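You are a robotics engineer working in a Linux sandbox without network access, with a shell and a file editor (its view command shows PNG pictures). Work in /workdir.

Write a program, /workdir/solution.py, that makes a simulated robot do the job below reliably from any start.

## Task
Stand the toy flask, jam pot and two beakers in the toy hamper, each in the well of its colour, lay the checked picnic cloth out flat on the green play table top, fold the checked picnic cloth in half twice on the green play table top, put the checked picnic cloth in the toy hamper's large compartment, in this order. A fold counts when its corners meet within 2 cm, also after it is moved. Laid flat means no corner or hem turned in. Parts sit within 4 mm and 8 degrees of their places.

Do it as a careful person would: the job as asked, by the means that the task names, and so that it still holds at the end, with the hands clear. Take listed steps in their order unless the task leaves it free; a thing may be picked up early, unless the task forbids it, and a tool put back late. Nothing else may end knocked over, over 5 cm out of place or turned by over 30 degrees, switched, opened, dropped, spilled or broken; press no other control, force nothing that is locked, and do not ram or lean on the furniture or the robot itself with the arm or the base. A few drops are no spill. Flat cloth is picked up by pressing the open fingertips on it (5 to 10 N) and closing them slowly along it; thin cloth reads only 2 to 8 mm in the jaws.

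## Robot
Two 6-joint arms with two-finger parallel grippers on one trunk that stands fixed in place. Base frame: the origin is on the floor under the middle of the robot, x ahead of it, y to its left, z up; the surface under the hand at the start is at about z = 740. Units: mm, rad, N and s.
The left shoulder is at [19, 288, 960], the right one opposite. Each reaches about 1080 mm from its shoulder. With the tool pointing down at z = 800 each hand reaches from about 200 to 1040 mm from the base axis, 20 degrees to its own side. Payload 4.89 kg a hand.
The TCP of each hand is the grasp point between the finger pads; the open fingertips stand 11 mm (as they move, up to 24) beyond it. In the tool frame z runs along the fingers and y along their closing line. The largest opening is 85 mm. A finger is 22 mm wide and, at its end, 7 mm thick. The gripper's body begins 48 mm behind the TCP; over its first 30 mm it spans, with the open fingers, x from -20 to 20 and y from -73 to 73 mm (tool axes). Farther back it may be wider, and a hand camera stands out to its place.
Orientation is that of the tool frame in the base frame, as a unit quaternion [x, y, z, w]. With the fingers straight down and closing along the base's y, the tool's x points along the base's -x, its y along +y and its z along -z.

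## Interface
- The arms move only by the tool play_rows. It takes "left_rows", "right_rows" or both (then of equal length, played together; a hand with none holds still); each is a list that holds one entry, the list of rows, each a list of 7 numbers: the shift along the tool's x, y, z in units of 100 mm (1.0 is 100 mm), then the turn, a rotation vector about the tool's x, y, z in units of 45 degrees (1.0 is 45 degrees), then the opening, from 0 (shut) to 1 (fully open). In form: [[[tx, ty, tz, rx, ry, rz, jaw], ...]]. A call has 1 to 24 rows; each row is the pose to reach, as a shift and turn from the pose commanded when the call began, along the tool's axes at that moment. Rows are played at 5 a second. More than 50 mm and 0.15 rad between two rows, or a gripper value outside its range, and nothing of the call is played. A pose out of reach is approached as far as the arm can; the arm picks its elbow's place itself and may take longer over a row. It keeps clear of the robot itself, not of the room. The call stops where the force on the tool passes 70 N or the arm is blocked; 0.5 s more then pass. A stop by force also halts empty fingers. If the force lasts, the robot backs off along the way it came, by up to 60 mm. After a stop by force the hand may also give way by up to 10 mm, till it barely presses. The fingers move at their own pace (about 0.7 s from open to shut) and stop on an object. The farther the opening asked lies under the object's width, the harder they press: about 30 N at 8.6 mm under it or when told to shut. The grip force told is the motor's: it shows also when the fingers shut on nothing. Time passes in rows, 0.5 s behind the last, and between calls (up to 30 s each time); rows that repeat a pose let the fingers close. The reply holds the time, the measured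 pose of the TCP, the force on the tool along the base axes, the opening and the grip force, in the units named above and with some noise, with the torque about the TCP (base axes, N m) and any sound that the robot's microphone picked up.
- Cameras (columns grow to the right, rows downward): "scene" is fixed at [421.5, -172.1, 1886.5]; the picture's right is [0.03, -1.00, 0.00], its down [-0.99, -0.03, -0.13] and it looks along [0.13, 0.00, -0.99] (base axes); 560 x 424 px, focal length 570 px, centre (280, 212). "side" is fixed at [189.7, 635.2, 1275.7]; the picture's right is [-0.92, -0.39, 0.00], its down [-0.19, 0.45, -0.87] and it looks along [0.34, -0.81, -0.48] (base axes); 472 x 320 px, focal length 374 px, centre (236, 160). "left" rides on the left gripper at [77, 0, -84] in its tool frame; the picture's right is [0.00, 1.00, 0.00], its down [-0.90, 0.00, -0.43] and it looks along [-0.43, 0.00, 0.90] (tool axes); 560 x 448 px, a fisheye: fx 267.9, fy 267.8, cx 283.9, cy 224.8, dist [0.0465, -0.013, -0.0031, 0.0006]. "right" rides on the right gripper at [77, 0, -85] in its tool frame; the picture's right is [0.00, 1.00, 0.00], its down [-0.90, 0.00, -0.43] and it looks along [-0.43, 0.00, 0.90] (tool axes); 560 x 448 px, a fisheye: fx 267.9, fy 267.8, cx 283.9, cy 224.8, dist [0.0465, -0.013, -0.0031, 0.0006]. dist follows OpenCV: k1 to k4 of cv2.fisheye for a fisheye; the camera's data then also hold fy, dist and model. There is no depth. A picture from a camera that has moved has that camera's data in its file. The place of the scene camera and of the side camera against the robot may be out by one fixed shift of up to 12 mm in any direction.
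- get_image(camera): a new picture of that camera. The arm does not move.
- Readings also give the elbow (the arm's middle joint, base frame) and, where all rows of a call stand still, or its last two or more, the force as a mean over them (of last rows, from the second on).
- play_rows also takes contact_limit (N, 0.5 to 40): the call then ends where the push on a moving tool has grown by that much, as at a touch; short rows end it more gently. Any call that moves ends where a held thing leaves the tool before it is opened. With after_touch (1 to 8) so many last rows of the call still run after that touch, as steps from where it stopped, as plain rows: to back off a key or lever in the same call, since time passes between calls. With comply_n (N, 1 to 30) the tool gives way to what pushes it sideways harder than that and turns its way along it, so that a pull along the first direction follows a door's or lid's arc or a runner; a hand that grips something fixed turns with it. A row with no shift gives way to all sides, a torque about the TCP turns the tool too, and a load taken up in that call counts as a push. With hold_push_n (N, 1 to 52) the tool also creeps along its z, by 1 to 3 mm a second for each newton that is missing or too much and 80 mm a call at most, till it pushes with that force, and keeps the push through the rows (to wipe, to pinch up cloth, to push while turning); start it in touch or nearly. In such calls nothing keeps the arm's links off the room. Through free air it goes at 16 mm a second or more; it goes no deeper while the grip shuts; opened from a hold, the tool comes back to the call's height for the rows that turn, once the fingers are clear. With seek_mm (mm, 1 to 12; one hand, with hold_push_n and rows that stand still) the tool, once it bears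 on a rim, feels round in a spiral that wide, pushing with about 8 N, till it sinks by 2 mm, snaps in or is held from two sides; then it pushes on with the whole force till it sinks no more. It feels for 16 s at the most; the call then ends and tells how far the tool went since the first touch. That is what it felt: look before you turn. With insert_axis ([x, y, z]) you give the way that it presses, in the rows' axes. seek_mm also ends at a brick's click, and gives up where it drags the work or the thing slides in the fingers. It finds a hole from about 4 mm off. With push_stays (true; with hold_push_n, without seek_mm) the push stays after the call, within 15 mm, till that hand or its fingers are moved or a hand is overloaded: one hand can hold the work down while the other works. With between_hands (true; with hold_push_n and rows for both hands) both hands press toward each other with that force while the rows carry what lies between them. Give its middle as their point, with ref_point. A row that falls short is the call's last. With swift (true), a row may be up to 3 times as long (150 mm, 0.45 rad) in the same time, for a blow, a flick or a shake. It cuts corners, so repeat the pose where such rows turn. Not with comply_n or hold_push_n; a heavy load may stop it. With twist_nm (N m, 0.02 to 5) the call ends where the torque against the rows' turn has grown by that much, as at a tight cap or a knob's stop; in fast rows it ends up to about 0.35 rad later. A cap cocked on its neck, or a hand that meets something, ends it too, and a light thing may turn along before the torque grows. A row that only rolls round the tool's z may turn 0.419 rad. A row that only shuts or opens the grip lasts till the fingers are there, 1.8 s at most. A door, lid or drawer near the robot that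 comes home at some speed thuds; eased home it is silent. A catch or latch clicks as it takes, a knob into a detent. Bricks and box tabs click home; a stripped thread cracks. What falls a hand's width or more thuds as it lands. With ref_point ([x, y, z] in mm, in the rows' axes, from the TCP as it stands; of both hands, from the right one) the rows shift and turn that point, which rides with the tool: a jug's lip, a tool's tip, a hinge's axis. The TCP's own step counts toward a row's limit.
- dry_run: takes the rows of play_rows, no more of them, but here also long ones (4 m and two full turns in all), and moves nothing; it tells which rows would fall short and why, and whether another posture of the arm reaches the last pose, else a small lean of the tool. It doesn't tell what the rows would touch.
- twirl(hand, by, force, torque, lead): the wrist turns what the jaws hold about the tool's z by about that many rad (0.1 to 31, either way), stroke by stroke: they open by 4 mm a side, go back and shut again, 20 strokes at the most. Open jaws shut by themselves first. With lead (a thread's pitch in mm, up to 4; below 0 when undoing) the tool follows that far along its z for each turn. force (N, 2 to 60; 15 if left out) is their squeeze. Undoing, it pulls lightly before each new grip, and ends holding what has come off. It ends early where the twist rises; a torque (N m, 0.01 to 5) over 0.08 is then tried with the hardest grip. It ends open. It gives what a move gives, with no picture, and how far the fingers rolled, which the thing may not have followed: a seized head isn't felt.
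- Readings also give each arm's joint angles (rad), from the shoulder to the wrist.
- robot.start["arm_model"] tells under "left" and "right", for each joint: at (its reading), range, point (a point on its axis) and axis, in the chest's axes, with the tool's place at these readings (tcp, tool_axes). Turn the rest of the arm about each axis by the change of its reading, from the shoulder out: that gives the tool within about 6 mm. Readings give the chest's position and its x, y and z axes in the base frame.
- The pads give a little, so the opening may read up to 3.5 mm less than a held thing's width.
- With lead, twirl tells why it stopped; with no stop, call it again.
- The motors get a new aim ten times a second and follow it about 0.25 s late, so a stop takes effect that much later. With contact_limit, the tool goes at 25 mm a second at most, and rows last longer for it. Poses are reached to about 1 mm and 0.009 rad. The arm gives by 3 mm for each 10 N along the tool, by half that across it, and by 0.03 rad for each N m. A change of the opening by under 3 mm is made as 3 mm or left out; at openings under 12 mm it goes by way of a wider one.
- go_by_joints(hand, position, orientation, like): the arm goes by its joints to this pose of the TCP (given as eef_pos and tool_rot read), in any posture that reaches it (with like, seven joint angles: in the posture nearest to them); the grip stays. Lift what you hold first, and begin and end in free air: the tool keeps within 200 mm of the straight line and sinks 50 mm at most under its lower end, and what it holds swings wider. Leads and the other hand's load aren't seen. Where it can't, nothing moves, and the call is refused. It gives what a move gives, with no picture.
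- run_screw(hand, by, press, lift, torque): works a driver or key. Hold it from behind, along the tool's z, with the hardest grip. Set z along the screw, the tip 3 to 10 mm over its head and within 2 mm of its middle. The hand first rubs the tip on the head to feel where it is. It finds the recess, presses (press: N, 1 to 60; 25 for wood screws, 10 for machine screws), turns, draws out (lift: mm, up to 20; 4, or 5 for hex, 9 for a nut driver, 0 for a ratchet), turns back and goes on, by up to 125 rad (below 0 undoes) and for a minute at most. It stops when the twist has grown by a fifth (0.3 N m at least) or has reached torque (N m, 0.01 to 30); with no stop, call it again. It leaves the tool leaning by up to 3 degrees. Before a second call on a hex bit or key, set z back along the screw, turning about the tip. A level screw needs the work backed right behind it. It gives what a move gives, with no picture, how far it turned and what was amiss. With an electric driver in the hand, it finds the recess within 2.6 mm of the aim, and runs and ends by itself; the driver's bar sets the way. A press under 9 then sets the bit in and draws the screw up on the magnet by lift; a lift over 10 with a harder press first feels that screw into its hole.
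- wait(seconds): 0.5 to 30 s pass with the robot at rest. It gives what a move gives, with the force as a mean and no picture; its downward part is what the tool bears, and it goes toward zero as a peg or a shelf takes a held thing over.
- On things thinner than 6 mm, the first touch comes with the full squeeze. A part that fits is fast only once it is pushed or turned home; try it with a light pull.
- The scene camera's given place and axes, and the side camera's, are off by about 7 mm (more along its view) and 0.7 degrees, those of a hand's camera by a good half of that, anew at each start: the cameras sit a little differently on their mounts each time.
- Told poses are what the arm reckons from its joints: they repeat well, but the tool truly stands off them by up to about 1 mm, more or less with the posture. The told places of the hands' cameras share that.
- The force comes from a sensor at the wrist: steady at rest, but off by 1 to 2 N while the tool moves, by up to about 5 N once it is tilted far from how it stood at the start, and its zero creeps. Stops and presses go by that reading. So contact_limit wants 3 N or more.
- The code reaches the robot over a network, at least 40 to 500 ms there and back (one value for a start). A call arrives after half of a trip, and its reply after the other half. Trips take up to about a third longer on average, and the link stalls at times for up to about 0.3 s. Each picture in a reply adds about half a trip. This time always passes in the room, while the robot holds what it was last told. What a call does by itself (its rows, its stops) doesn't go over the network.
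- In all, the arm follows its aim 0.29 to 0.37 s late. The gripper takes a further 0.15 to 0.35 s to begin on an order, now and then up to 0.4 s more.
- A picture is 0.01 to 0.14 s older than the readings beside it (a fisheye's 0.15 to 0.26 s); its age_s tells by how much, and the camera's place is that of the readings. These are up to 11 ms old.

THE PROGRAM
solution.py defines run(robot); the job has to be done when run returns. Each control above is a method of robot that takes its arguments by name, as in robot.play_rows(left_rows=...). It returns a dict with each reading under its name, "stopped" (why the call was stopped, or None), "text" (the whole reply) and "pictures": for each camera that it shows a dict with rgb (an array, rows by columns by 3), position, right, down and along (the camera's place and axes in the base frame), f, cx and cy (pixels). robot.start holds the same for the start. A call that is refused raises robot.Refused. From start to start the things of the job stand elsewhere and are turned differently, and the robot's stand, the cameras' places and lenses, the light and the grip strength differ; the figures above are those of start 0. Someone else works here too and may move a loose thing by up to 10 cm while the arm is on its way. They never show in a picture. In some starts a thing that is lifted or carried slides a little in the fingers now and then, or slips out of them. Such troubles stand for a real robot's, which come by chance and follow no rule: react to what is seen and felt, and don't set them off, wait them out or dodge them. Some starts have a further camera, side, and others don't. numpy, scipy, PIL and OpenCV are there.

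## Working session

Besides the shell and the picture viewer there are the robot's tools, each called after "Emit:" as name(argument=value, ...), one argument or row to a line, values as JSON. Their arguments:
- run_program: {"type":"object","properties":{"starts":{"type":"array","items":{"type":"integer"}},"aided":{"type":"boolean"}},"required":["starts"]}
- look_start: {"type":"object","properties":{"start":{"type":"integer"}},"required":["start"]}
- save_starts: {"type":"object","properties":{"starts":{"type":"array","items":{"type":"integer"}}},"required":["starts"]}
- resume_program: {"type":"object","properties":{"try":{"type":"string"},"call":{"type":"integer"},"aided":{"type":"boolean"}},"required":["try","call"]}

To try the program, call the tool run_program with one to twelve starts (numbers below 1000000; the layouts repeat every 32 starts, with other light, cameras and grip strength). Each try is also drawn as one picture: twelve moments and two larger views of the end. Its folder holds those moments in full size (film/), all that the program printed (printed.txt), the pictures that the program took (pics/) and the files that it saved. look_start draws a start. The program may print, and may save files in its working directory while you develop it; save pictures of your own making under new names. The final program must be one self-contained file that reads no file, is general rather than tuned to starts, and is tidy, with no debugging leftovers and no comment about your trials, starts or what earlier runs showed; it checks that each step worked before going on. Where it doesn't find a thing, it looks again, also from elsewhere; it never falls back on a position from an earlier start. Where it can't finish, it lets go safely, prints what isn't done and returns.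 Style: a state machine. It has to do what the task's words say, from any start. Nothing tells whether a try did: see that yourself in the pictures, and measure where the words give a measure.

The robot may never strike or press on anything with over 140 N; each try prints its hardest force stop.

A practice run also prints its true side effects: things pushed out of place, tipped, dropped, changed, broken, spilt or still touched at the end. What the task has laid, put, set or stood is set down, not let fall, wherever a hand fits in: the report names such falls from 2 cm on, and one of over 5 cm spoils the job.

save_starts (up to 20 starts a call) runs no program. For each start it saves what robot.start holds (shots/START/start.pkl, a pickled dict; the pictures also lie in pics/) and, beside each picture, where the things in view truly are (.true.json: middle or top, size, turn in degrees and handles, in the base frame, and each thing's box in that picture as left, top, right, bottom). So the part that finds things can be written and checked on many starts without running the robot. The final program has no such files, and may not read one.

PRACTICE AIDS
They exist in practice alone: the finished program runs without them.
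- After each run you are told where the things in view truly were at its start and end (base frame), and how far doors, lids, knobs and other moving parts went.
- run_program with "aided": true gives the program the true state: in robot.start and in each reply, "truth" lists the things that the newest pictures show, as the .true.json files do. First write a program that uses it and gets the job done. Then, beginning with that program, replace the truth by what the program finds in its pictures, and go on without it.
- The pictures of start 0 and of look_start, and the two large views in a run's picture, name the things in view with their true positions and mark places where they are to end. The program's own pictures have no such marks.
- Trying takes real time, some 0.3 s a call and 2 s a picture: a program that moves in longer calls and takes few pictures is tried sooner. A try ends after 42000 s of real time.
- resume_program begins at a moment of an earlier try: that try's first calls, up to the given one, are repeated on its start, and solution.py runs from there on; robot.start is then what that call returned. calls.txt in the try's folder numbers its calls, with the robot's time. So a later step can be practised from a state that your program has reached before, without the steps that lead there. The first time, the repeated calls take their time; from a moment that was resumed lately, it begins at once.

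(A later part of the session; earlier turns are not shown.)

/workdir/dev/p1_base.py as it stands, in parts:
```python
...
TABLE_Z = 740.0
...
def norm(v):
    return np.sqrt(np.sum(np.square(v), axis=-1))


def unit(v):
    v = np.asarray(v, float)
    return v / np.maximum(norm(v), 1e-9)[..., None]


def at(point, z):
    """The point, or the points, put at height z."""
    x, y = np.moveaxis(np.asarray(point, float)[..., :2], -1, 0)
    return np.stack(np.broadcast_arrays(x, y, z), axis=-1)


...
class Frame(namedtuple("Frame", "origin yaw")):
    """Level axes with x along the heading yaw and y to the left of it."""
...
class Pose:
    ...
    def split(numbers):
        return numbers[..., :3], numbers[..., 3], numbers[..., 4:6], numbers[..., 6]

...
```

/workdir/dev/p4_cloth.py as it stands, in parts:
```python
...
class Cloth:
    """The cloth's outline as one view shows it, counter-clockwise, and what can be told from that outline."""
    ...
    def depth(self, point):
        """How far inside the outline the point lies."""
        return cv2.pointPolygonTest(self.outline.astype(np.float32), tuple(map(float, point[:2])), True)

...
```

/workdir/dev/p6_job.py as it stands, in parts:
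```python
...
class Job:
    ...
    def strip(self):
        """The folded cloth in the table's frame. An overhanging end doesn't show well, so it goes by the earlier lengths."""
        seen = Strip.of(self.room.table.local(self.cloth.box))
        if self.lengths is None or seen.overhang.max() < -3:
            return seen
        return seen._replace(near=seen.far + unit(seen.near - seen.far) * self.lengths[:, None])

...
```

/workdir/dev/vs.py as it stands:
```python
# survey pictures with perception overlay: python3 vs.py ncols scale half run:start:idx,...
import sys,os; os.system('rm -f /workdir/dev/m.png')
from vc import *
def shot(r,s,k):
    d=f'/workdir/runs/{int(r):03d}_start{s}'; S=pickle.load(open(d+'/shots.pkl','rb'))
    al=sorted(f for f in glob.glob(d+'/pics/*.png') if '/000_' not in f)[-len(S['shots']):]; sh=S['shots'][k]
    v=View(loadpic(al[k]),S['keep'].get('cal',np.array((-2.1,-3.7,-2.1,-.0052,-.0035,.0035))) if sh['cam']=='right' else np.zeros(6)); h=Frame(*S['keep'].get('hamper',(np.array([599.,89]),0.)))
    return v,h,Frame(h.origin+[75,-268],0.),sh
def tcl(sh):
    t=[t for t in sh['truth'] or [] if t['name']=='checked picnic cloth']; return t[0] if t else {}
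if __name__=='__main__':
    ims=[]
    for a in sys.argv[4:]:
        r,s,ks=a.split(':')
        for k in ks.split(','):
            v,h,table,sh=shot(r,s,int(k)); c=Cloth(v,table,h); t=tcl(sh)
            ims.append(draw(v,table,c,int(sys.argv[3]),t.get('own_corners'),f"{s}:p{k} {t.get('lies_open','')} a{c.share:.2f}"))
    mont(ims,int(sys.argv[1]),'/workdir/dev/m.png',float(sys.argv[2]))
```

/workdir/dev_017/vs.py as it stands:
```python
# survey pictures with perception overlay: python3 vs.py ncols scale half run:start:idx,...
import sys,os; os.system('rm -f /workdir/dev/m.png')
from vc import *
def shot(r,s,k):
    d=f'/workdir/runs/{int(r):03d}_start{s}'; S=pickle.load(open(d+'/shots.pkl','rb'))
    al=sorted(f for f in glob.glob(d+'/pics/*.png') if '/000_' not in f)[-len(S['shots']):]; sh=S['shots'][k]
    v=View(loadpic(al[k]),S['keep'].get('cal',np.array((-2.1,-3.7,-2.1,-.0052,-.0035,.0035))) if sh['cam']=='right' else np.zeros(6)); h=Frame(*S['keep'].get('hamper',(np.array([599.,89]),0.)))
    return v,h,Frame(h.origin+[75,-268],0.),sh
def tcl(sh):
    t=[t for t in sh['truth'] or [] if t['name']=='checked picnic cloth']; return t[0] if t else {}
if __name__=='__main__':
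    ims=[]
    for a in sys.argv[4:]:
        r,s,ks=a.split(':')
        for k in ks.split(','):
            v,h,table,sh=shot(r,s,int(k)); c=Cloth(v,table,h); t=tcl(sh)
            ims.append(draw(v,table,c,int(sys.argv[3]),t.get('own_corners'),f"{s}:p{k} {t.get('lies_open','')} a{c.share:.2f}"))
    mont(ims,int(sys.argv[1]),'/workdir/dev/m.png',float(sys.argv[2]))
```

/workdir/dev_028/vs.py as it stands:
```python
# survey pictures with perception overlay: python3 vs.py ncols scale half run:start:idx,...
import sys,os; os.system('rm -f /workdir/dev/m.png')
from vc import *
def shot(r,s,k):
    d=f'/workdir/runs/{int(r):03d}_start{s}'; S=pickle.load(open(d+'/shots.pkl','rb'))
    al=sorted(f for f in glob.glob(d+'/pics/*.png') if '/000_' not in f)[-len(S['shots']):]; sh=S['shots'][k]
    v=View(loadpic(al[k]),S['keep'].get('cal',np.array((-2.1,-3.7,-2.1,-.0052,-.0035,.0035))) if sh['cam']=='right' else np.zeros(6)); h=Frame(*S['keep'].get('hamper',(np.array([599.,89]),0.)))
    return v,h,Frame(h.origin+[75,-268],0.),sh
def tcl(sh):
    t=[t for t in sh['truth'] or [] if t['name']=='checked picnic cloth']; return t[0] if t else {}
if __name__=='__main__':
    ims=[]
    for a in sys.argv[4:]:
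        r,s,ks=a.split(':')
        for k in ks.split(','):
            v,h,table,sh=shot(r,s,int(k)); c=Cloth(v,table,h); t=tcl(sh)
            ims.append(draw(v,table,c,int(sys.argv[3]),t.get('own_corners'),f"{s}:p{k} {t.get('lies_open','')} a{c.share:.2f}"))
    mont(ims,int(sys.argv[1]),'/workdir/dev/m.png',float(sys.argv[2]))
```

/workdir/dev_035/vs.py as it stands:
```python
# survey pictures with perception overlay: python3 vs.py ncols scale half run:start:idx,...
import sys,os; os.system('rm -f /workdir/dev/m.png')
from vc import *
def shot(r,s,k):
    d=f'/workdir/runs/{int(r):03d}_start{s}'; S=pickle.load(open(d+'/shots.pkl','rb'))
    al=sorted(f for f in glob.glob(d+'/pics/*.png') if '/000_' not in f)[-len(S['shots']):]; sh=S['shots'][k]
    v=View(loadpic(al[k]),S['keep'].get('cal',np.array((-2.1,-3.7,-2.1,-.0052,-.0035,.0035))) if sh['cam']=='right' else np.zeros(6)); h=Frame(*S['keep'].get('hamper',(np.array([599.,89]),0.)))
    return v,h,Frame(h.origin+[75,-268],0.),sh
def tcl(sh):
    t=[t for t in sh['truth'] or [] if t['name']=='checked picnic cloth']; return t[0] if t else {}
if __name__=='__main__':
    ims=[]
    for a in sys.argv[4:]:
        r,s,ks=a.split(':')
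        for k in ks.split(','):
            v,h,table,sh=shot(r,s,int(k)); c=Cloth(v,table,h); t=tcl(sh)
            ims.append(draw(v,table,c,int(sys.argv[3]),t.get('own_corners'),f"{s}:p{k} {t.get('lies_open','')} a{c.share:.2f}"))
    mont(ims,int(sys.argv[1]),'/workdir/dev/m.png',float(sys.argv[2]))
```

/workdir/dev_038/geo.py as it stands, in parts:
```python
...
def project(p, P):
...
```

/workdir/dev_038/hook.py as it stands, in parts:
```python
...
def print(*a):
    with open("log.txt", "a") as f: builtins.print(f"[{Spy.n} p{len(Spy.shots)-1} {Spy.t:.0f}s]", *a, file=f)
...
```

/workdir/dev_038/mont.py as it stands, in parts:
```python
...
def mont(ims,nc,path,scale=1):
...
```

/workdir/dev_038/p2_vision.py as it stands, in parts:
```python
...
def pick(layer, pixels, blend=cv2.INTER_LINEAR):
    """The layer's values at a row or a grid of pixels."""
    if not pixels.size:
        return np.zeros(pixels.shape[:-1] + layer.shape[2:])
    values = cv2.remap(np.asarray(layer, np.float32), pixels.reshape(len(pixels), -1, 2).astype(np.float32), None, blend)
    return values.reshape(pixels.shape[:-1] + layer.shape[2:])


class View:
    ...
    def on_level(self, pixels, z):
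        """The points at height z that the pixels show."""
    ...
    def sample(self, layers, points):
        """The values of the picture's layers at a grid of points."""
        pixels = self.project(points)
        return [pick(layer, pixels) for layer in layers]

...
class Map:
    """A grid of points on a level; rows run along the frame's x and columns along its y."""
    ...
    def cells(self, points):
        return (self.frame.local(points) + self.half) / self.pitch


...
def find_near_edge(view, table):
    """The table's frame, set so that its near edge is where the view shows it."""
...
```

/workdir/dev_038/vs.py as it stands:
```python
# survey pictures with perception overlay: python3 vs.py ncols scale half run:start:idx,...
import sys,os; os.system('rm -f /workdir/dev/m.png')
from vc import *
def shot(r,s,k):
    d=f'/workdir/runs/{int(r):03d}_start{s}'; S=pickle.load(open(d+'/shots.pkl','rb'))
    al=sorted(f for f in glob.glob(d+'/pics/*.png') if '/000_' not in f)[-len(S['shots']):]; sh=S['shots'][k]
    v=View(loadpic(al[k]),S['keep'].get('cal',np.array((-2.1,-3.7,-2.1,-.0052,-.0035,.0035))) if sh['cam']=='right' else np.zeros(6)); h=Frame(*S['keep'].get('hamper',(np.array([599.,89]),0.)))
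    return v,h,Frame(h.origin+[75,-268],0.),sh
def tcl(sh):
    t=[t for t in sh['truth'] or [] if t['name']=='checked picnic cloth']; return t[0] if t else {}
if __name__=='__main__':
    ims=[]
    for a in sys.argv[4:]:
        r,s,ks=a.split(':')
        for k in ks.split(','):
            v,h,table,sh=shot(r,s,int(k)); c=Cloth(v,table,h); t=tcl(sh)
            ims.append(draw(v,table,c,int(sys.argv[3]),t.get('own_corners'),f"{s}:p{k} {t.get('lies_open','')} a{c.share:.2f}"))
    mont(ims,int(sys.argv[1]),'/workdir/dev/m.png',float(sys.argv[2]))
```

```bash
cd /workdir/dev; python3 vs.py 4 1.0 185 39:44:45,59,91,107 39:40:36,88,108,128 39:34:50,62,95,105
```

```text
(no output)
```

View /workdir/dev/m.png

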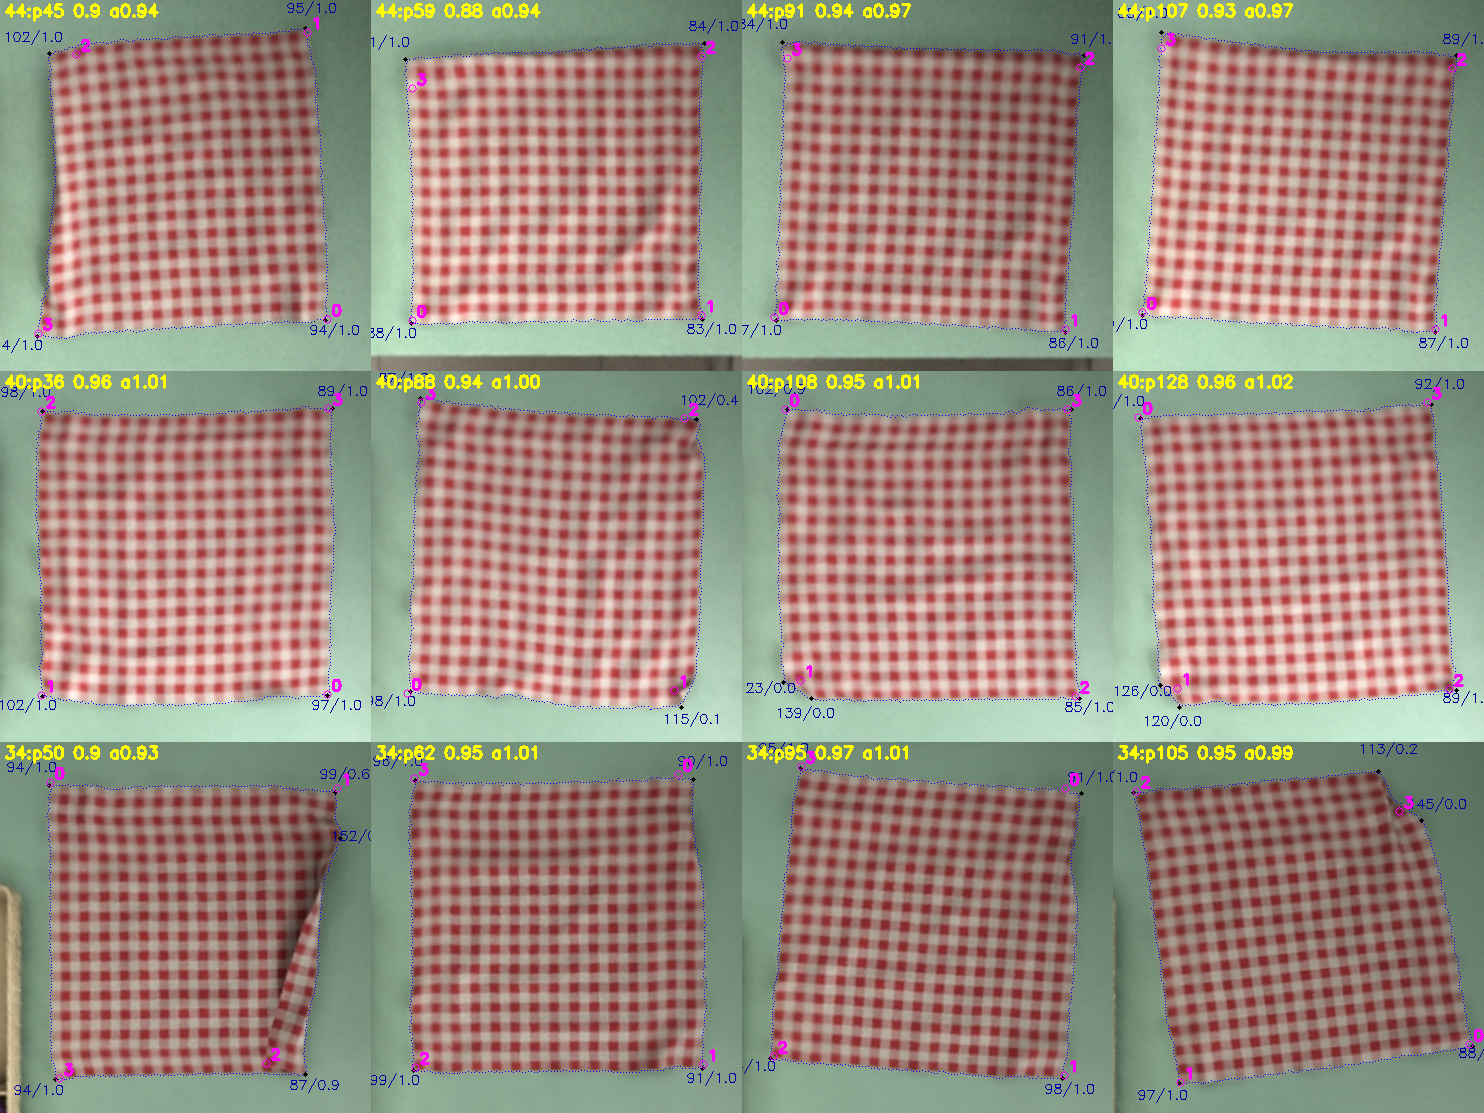

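```bash
cd /workdir/dev; cat > zc.py <<'EOF'
# zoom on the true corner that lies deepest inside the box: python3 zc.py ncols run:start:idx,..
import sys; A=sys.argv[1:]; sys.argv=sys.argv[:1]
from vs import *
ims=[]
for a in A[1:]:
    r,s,ks=a.split(':')
    for k in ks.split(','):
        v,h,table,sh=shot(r,s,int(k)); c=Cloth(v,table,h); t=tcl(sh); C=np.array(t['own_corners'])
        d=np.array([norm(c.box-p[:2]).min() for p in C]); i=d.argmax(); p=C[i]
        g=Map(Frame(p[:2]+unit(c.centre-p[:2])*15,0.),(60,60),.5,742)
        im=np.clip(v.sample([v.rgb],g.points)[0]*1.25,0,255).astype(np.uint8)[::-1,::-1].copy()
        q=v.on_level(v.project(p),742); cv2.circle(im,tuple(int(x) for x in (240-g.cells(q))[::-1]),4,(0,0,255),1)
        cv2.putText(im,f'{s}:p{k} c{i} d{d[i]:.0f} z{p[2]-740:.0f}',(3,14),0,.5,(255,255,0),1); ims.append(im)
mont(ims,int(A[0]),'/workdir/dev/m.png',1.0)
EOF
python3 zc.py 6 39:44:38,59,75,91,124,136 39:41:53,70,92,95,115,125 39:52:47,57,63,67,80,115 39:38:95,103,115,122 39:56:42,49 39:40:36,43,88,93,113,128
```

```text
(no output)
```

View /workdir/dev/m.png

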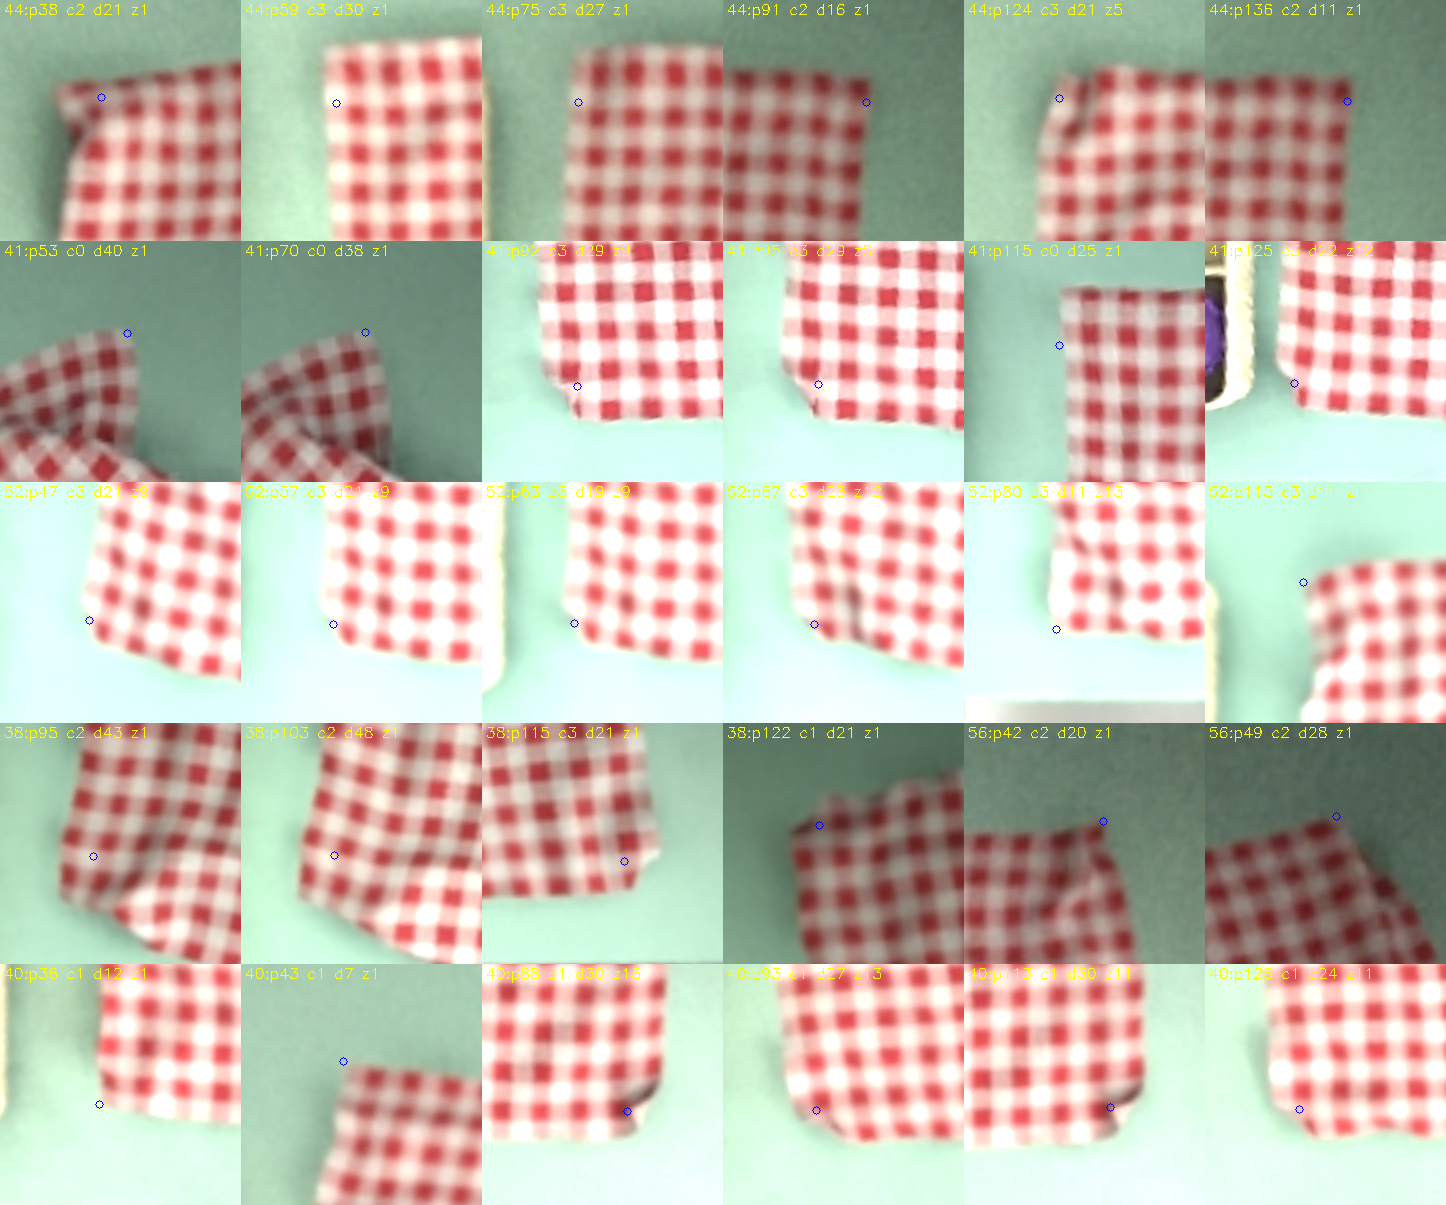

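```bash
cd /workdir/dev; ls ../runs | sed 's/_start.*//' | uniq | tr '\n' ' '; cat > tr.py <<'EOF'
# corner status transitions over lays
import sys,re; A=sys.argv[1:]; sys.argv=sys.argv[:1]
from vs import *
def status(r,s,k):
    v,h,table,sh=shot(r,s,k); c=Cloth(v,find_near_edge(v,table),h); t=tcl(sh)
    if not t or not c.seen: return None
    C=np.array(t['own_corners']); o=[]
    for p in C:
        q=v.on_level(v.project(p),742)[:2]; dep=c.depth(q); dc=min([norm(k.point-q) for k in c.corners if k.angle<1.95]+[99]); z=p[2]-740
        o.append('E' if z>7 and (dc>8) else 'e' if z>7 else 'U' if dep>5 or dc>11 else '.')
    return ''.join(o),t['lies_open']
for r in A:
  for f in sorted(glob.glob(f'/workdir/runs/{r}_start*/log.txt')):
    s=f.split('start')[1].split('/')[0]; last=None; lay=None; print('\n'+r,s,end=': ')
    for l in open(f):
        m=re.match(r'\[\d+ p(\d+) .* SEE .* share (\S+) True',l)
        if m:
            if lay and float(m[2])>.8: st=status(r,s,int(m[1])); print(f'{st and st[0]}',end='; ')
            elif lay: print('x',end='; ')
            lay=None; last=(int(m[1]),float(m[2]))
        k=re.search(r"CHOSE \[(.*)\] d (\d+) merit \S+ cost (\S+) swing \S+ lead (\S+) out \[(.*?)\]",l)
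        if k and last and last[1]>.8:
            st=status(r,s,last[0]); lay=1
            print(st and st[0],''.join(re.findall(r"\('?(.)'?, \d+, [\d.]+\)",k[1]))+('C' if k[4] in('0','14','15','-1') else 'p'),end='>')
EOF
python3 tr.py 039 > /tmp/s1.txt & python3 tr.py 035 037 > /tmp/s2.txt; wait; cat /tmp/s1.txt /tmp/s2.txt
```

```text
002 003 004 006 007 008 009 010 011 012 013 014 015 016 017 018 019 020 021 022 023 024 025 026 027 028 029 030 031 032 033 034 035 036 037 038 039 
039 34: ..U. 01C>..U.; ..U. 30C>U...; U... 01C>U...; U... 01C>U...; U... 30C>U...; U... 23C>...U; ...U 12C>...e; 
039 36: ..eU 23C>..eU; ..eU 01p>..e.; 
039 37: ..E. 10p>.Ue.; .... 03C>U...; 
039 38: UUU. 3-p>EU.U; .U.U 2-p>eU.U; 
039 40: .... 21C>....; .EU. 03C>.E..; .E.. 03C>.E..; .E.. 03C>.E.U; .E.. 03C>.E..; .E.. 32C>.Ee.; .E.. 03C>UEe.; UE.. 32p>.Ee.; .Ee. 03C>.Ee.; 
039 41: ...E 12p>...E; ...E 12p>x; ..UE 01C>...E; ...E 12p>...E; ...E 01C>...E; ...E 12p>U.UE; U.UE -1C>U..E; 
039 44: .UU. 03p>.eU.; .eU. 10p>eeUU; .eUU -2C>.eUU; .eUU 10p>E.UU; ..UU 32C>..UU; ..UU 32C>..UU; ...U 10p>E.UU; ..UU 32C>e.UU; 
039 46: eU.U 0-p>.U.E; 
039 47: 
039 52: ...E 10C>U.UE; U.UE 10C>U.UE; U..E 12p>..UE; ..UE 10C>U..E; U..E 23p>U.UE; e.UU 01p>e.e.; 
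039 53: 
039 56: ..U. 30p>U...; .... 12C>....; .... 30p>..U.; .... 01p>....; 
035 0: U.e. 23C>....; 
035 1: .... 30C>...U; ...U 12p>....; 
035 12: .U.. 23p>.E..; .E.. 30C>.E.U; .E.. 23C>.EU.; .EU. 23C>.EU.; 
035 14: 
035 15: UU.. 23p>....; .... 10C>UUU.; .U.. 32p>eEU.; .EU. 30C>.E..; .E.. 21p>.U..; 
035 2: .U.. 30C>...U; ...U 12p>...E; ...E 10C>...E; 
035 20: eU.. 30C>...U; ...U 23C>...U; 
035 24: 
035 3: 
035 4: .... 12C>....; .... 30p>U.eU; U.e. 01p>U.ee; 
035 5: ..U. 01p>....; 
035 9: 
037 1: ..UU 01C>....; ...U 01C>....; 
037 12: U... 21C>....; .... 32C>...e; .... 03C>..U.; ..U. 10C>....; 
037 14: EUe. 30p>.U..; .U.. 23p>x; eU.. 03C>ee..; 
037 15: UU.. 21p>U...; U... 32p>..U.; 
037 16: .UU. 03p>.UUU; .UE. 32C>U...; .... 32C>....; .... 12C>....; 
037 2: U... 21C>..E.; 
037 20: .e.. 21C>.ee.; .ee. 23p>Ue..; .e.. 12C>.e..; .e.. 23p>Ee.U; 
037 24: U... 23C>....; 
037 30: 
037 4: 
037 5: e... 12C>e...; e... 01C>e...; e... 30C>U...; 
037 9: ...e 10C>...E; 
```

```bash
cd /workdir/dev
cat > f2.py <<'EOF'
import sys,re,glob,numpy as np
for r in sys.argv[1:]:
  for f in sorted(glob.glob(f'/workdir/runs/{r}_start*/log.txt')):
    s=f.split('start')[1].split('/')[0]; st=None; rec={}
    for l in open(f):
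        w=l.split('] ',1)[-1].split()
        C=np.array(re.findall(r'(-?\d+),(-?\d+),(-?\d+)',l),int)
        if not w: continue
        if w[0]=='==': st=w[1]
        if st=='FOLD_TWICE' and w[0]=='slid': rec['slid']=l.split('slid')[1].strip()
        if len(C)!=4: continue
        if w[0]=='SEE' and 'down' not in rec: rec['pre']=C
        if st=='FOLD_TWICE' and w[0] in('under','shut','up','down'): rec[w[0]]=C; rec[w[0]+'p']=l.split()[1]
        if st=='FOLD_TWICE' and w[0]=='up': rec['drawn']=w[1]
        if w[0]=='SEE' and 'down' in rec:
            o=np.argsort(rec['pre'][:,0]); n,fa=o[:2],o[2:]; F=lambda K:K[fa,:2].mean(0)
            rel=lambda K:' '.join('%3d,%3d,%2d'%(*(K[i,:2]-F(K)),K[i,2]) for i in n)
            side='L' if rec['pre'][n,1].mean()>float(re.search(r'edge \[ *\S+ +(\S+?) *\]',''.join(x for x in open(f) if 'edge [' in x))[1]) else 'R'
            print(r,s,side,rec['downp'],'dr',rec['drawn'],'tug',(F(rec['up'])-F(rec['pre'])).round().astype(int),'len',rec['pre'][fa,0].mean()-rec['pre'][n,0],'| down',rel(rec['down']),'| after',rel(C),'far moved',(F(C)-F(rec['up'])).round().astype(int),re.search(r'top \d+',l)[0],'|',rec.get('slid','')[5:]); rec={}
EOF
python3 f2.py 035 037 039
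```

```text
035 0 L p56 dr 0 tug [-7  3] len [298. 297.] | down  -1, -5,15  -6,  1,22 | after   0, -3, 3   0,  3, 2 far moved [0 8] top 16 | [[-6.0, 3.0], [-3.0, 3.0]]
035 1 R p60 dr 0 tug [-15  10] len [295. 293.] | down   0, -4,22   1, -2,20 | after   9, -7, 2   5, -6, 5 far moved [  3 -10] top 20 | [[-21.0, 10.3], [-12.0, 10.7]]
035 14 R p53 dr 95 tug [-120    4] len [291. 288.] | down  -7,  6,17 -15,  3,19 | after   9,  9,19   7,  8, 6 far moved [8 0] top 19 | [[-119.0, 4.5], [-116.0, 4.4]]
035 3 R p54 dr 0 tug [-14  -8] len [297.5 293.5] | down   1,  4,17   3,  7,14 | after   7,  0, 1   6,  3, 5 far moved [1 0] top 18 | [[-7.5, -4.6], [-10.5, -4.4]]
035 5 R p50 dr 0 tug [-4 12] len [298. 294.] | down   1,  0,18   0,  3,15 | after   5, -4, 2  -1, -2, 4 far moved [  2 -12] top 15 | [[-16.4, 10.0], [-4.6, 11.0]]
035 9 R p53 dr 0 tug [-4 -2] len [296. 290.] | down   2,  3,16  -2,  1,18 | after   3,  1, 3   2, -3, 2 far moved [0 0] top 15 | [[-0.0, -1.5], [-3.0, -1.5]]
037 1 R p57 dr 0 tug [2 0] len [291. 290.] | down  -7,  0,22  -4,  2,20 | after  -3,-11, 6  -6, -7, 8 far moved [1 0] top 13 | [[-4.4, 1.5], [4.4, 1.5]]
037 30 R p62 dr 0 tug [-1  0] len [291.5 287.5] | down  -5,  6,20  -4, 12,14 | after   2,  0,10  -1,  4,10 far moved [ 1 -6] top 13 | [[1.5, 6.0], [-1.5, 6.0]]
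037 4 R p58 dr 0 tug [-3  0] len [295. 284.] | down  -3,  9, 9 -123,114,15 | after   2,  9, 8 -125,113,14 far moved [ 3 -1] top 29 | [[-0.1, 1.6], [-2.9, 1.4]]
037 9 R p72 dr 0 tug [-2  0] len [293.5 281.5] | down -90,126,16 -15,  3,23 | after -86,125,15  13,  6, 1 far moved [0 0] top 35 | [[0.0, 0.0], [0.0, 0.0]]
039 34 L p148 dr 0 tug [-6 -4] len [293.5 280.5] | down -14,  0,18 -25,  1,21 | after -15,  5, 6 -20,  8, 4 far moved [2 6] top 18 | [[-4.5, -1.5], [-4.5, -1.5]]
039 36 R p59 dr 50 tug [-78   2] len [289.5 289.5] | down -23, -5,26 -14, -1,20 | after -10,-15,12 -23, -5,24 far moved [7 0] top 24 | [[-78.5, 3.2], [-75.5, 3.2]]
039 36 R p123 dr 0 tug [-21   2] len [293. 289.] | down -11,  3,19 -11,  7,13 | after   1,  8,11  -5, 11,10 far moved [ 1 -2] top 29 | [[-18.0, 1.5], [-21.0, 1.5]]
039 37 R p103 dr 0 tug [-4 -2] len [292.5 291.5] | down  -4, 18, 8 -12,  5,15 | after  -4, 17, 6  -3,  6,12 far moved [2 0] top 12 | [[5.9, -1.8], [-2.9, -1.2]]
039 38 R p67 dr 0 tug [-1  2] len [292. 290.] | down -22, -7,28 -13,  7,11 | after  -9,-19, 5 -13, -2,19 far moved [6 0] top 19 | [[-17.8, 4.2], [-0.2, 4.8]]
039 40 L p62 dr 0 tug [-13 -11] len [296.5 291.5] | down -14, 11,21 -18,  8,18 | after  -7, 10, 2 -14, 13, 3 far moved [2 0] top 19 | [[-12.0, -9.1], [-18.0, -8.9]]
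039 52 R p133 dr 0 tug [-5 -2] len [292.5 292.5] | down  -1, 10,15 -115,113,16 | after   3, 17, 4 -115,113,17 far moved [3 0] top 24 | [[-3.0, 0.0], [-3.0, 0.0]]
039 53 L p60 dr 0 tug [-12 -14] len [295.5 290.5] | down -11,  2,24 -22,  5,27 | after  -7, -3, 6 -11, -2, 4 far moved [0 0] top 23 | [[-13.5, -12.1], [-19.5, -11.9]]
039 56 R p70 dr 0 tug [-14  12] len [293.5 293.5] | down -15,  1,19  -6,  7,13 | after  -2,  7, 7  -3,  9, 8 far moved [0 0] top 14 | [[-22.5, 13.4], [-13.5, 13.6]]
```

```bash
cd /workdir/dev; cat > pp.py <<'EOF'
# raw pictures: python3 pp.py ncols scale run:start:idx,..
import sys; A=sys.argv[1:]; sys.argv=sys.argv[:1]
from vs import *
ims=[]
for a in A[2:]:
    r,s,ks=a.split(':')
    for k in ks.split(','):
        v,h,table,sh=shot(r,s,int(k)); im=np.clip(v.rgb,0,255).astype(np.uint8).copy(); im=cv2.resize(im,(560,448)) if im.shape[1]!=560 or im.shape[0]!=448 else im; t=tcl(sh)
        for p in t.get('own_corners',[]): cv2.circle(im,tuple(int(x) for x in v.project(p)*[560/v.rgb.shape[1],448/v.rgb.shape[0]]),4,(0,0,255),1)
        cv2.putText(im,f'{s}:p{k}',(3,18),0,.7,(255,255,0),2); ims.append(im)
mont(ims,int(A[0]),'/workdir/dev/m.png',float(A[1]))
EOF
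python3 pp.py 4 0.68 39:38:63,64,65,67 39:52:129,130,131,133 39:36:55,56,57,59
```

```text
(no output)
```

View /workdir/dev/m.png

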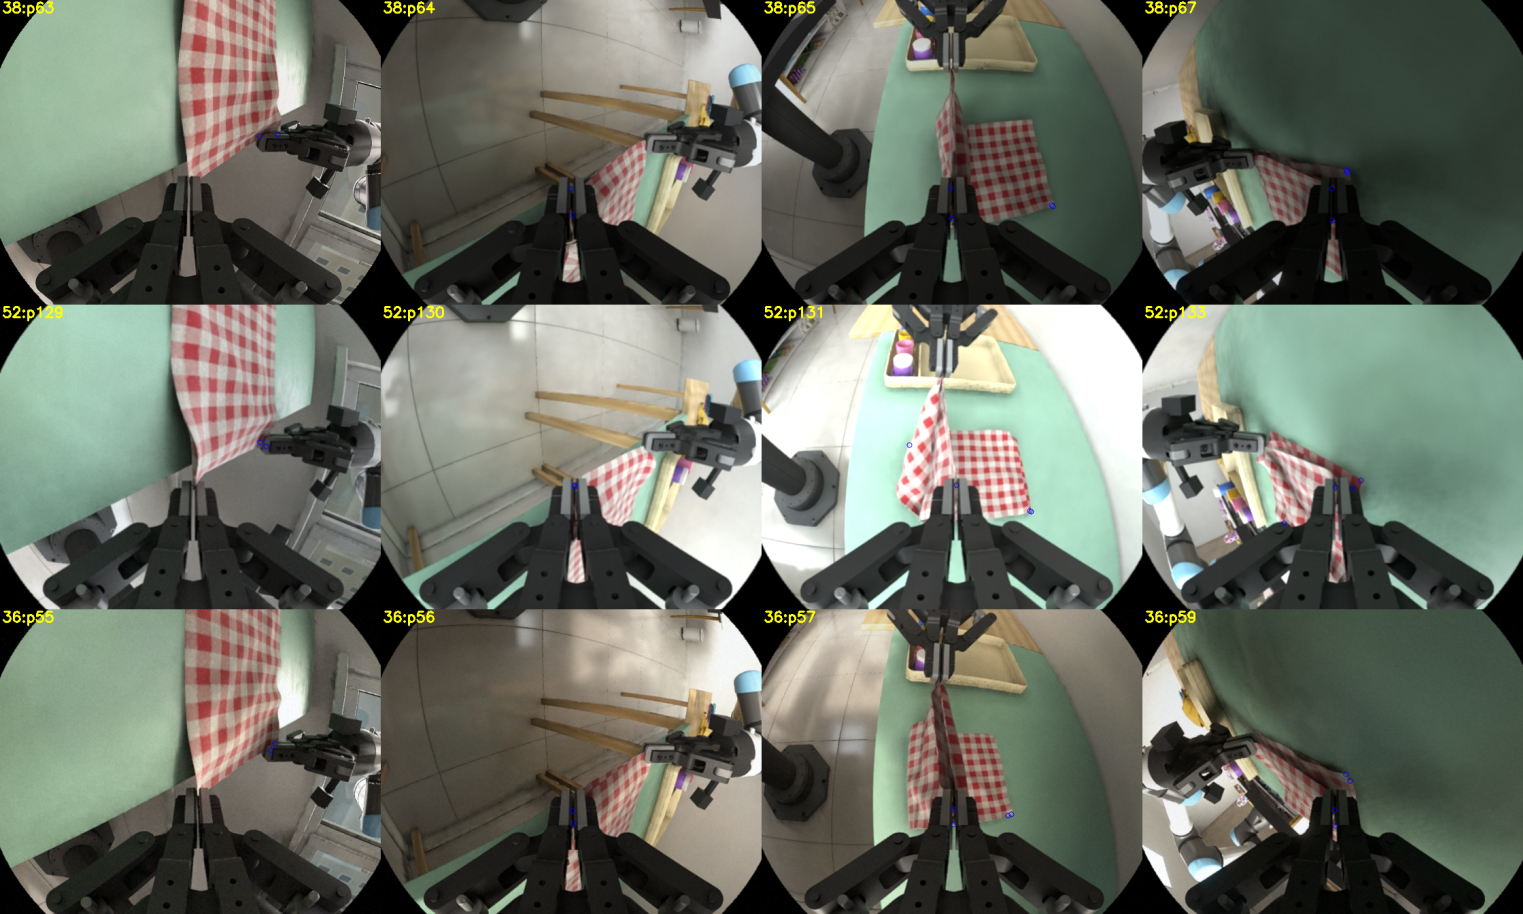

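```bash
cd /workdir/dev; cat > st.py <<'EOF'
# stereo maps: python3 st.py ncols half run:start:idx,..
import sys; A=sys.argv[1:]; sys.argv=sys.argv[:1]
from vs import *
def heights(c,other,half=215,pitch=2.):
    levels=np.arange(-6.,46.,2.); g=Map(Frame(c.centre,0.),(half,half),pitch); costs=[]
    for level in levels:
        pts=at(g.points,TABLE_Z+level)
        a,b=(v.sample([v.red],pts)[0] for v in (c.view,other))
        a,b=(x-cv2.GaussianBlur(x,(0,0),6) for x in (a,b))
        S=lambda x:cv2.GaussianBlur(x,(0,0),2.5)
        costs.append(1-S(a*b)/np.sqrt(S(a*a)*S(b*b)+1e-5))
    costs=np.array(costs); k=np.clip(costs.argmin(0),1,len(levels)-2); p,q,r=(np.take_along_axis(costs,(k+d)[None],0)[0] for d in(-1,0,1))
    h=levels[k]+np.clip((p-r)/np.maximum(p-2*q+r,1e-6),-2,2)
    m=pick(c.mask,c.grid.cells(c.view.on_level(c.view.project(at(g.points,TABLE_Z+h)),TABLE_Z+2))[...,::-1])>.5
    return g,h,m,q
if __name__=='__main__':
  ims=[]
  for a in A[2:]:
    r,s,ks=a.split(':')
    for k in map(int,ks.split(',')):
        v,hm,table,sh=shot(r,s,k); o=shot(r,s,k+1)[0]; c=Cloth(v,find_near_edge(v,table),hm); t=tcl(sh); t0=time.time()
        H=int(A[1]); g,h,m,q=heights(c,o,H); ok=m&(q<.25)
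        im=cv2.applyColorMap(np.clip((h+2)*8,0,255).astype(np.uint8),cv2.COLORMAP_TURBO)[...,::-1].copy(); im[~ok]=im[~ok]//4; im[~m]=40
        im=cv2.resize(im[::-1,::-1],(360,360),interpolation=cv2.INTER_NEAREST)
        for p in t['own_corners']:
            x=tuple(int(u) for u in ((H-g.cells(p))*360/H)[::-1]); cv2.circle(im,x,3,(255,255,255),1); cv2.putText(im,'%d'%(p[2]-740),(x[0]+4,x[1]-3),0,.5,(255,255,255),1)
        cv2.putText(im,f"{s}:p{k} T{t['top_z']-740:.0f} m{np.percentile(h[ok],99.7):.0f} med{np.median(h[ok]):.1f}",(3,14),0,.55,(255,255,0),1); ims.append(im)
  print(time.time()-t0); mont(ims,int(A[0]),'/workdir/dev/m.png',1.0)
EOF
python3 st.py 4 190 39:44:59,91 39:40:43,88,113 39:41:92 39:52:80 39:36:41,105 39:34:62 39:53:41 39:56:52
```

```text
0.1870110034942627
```

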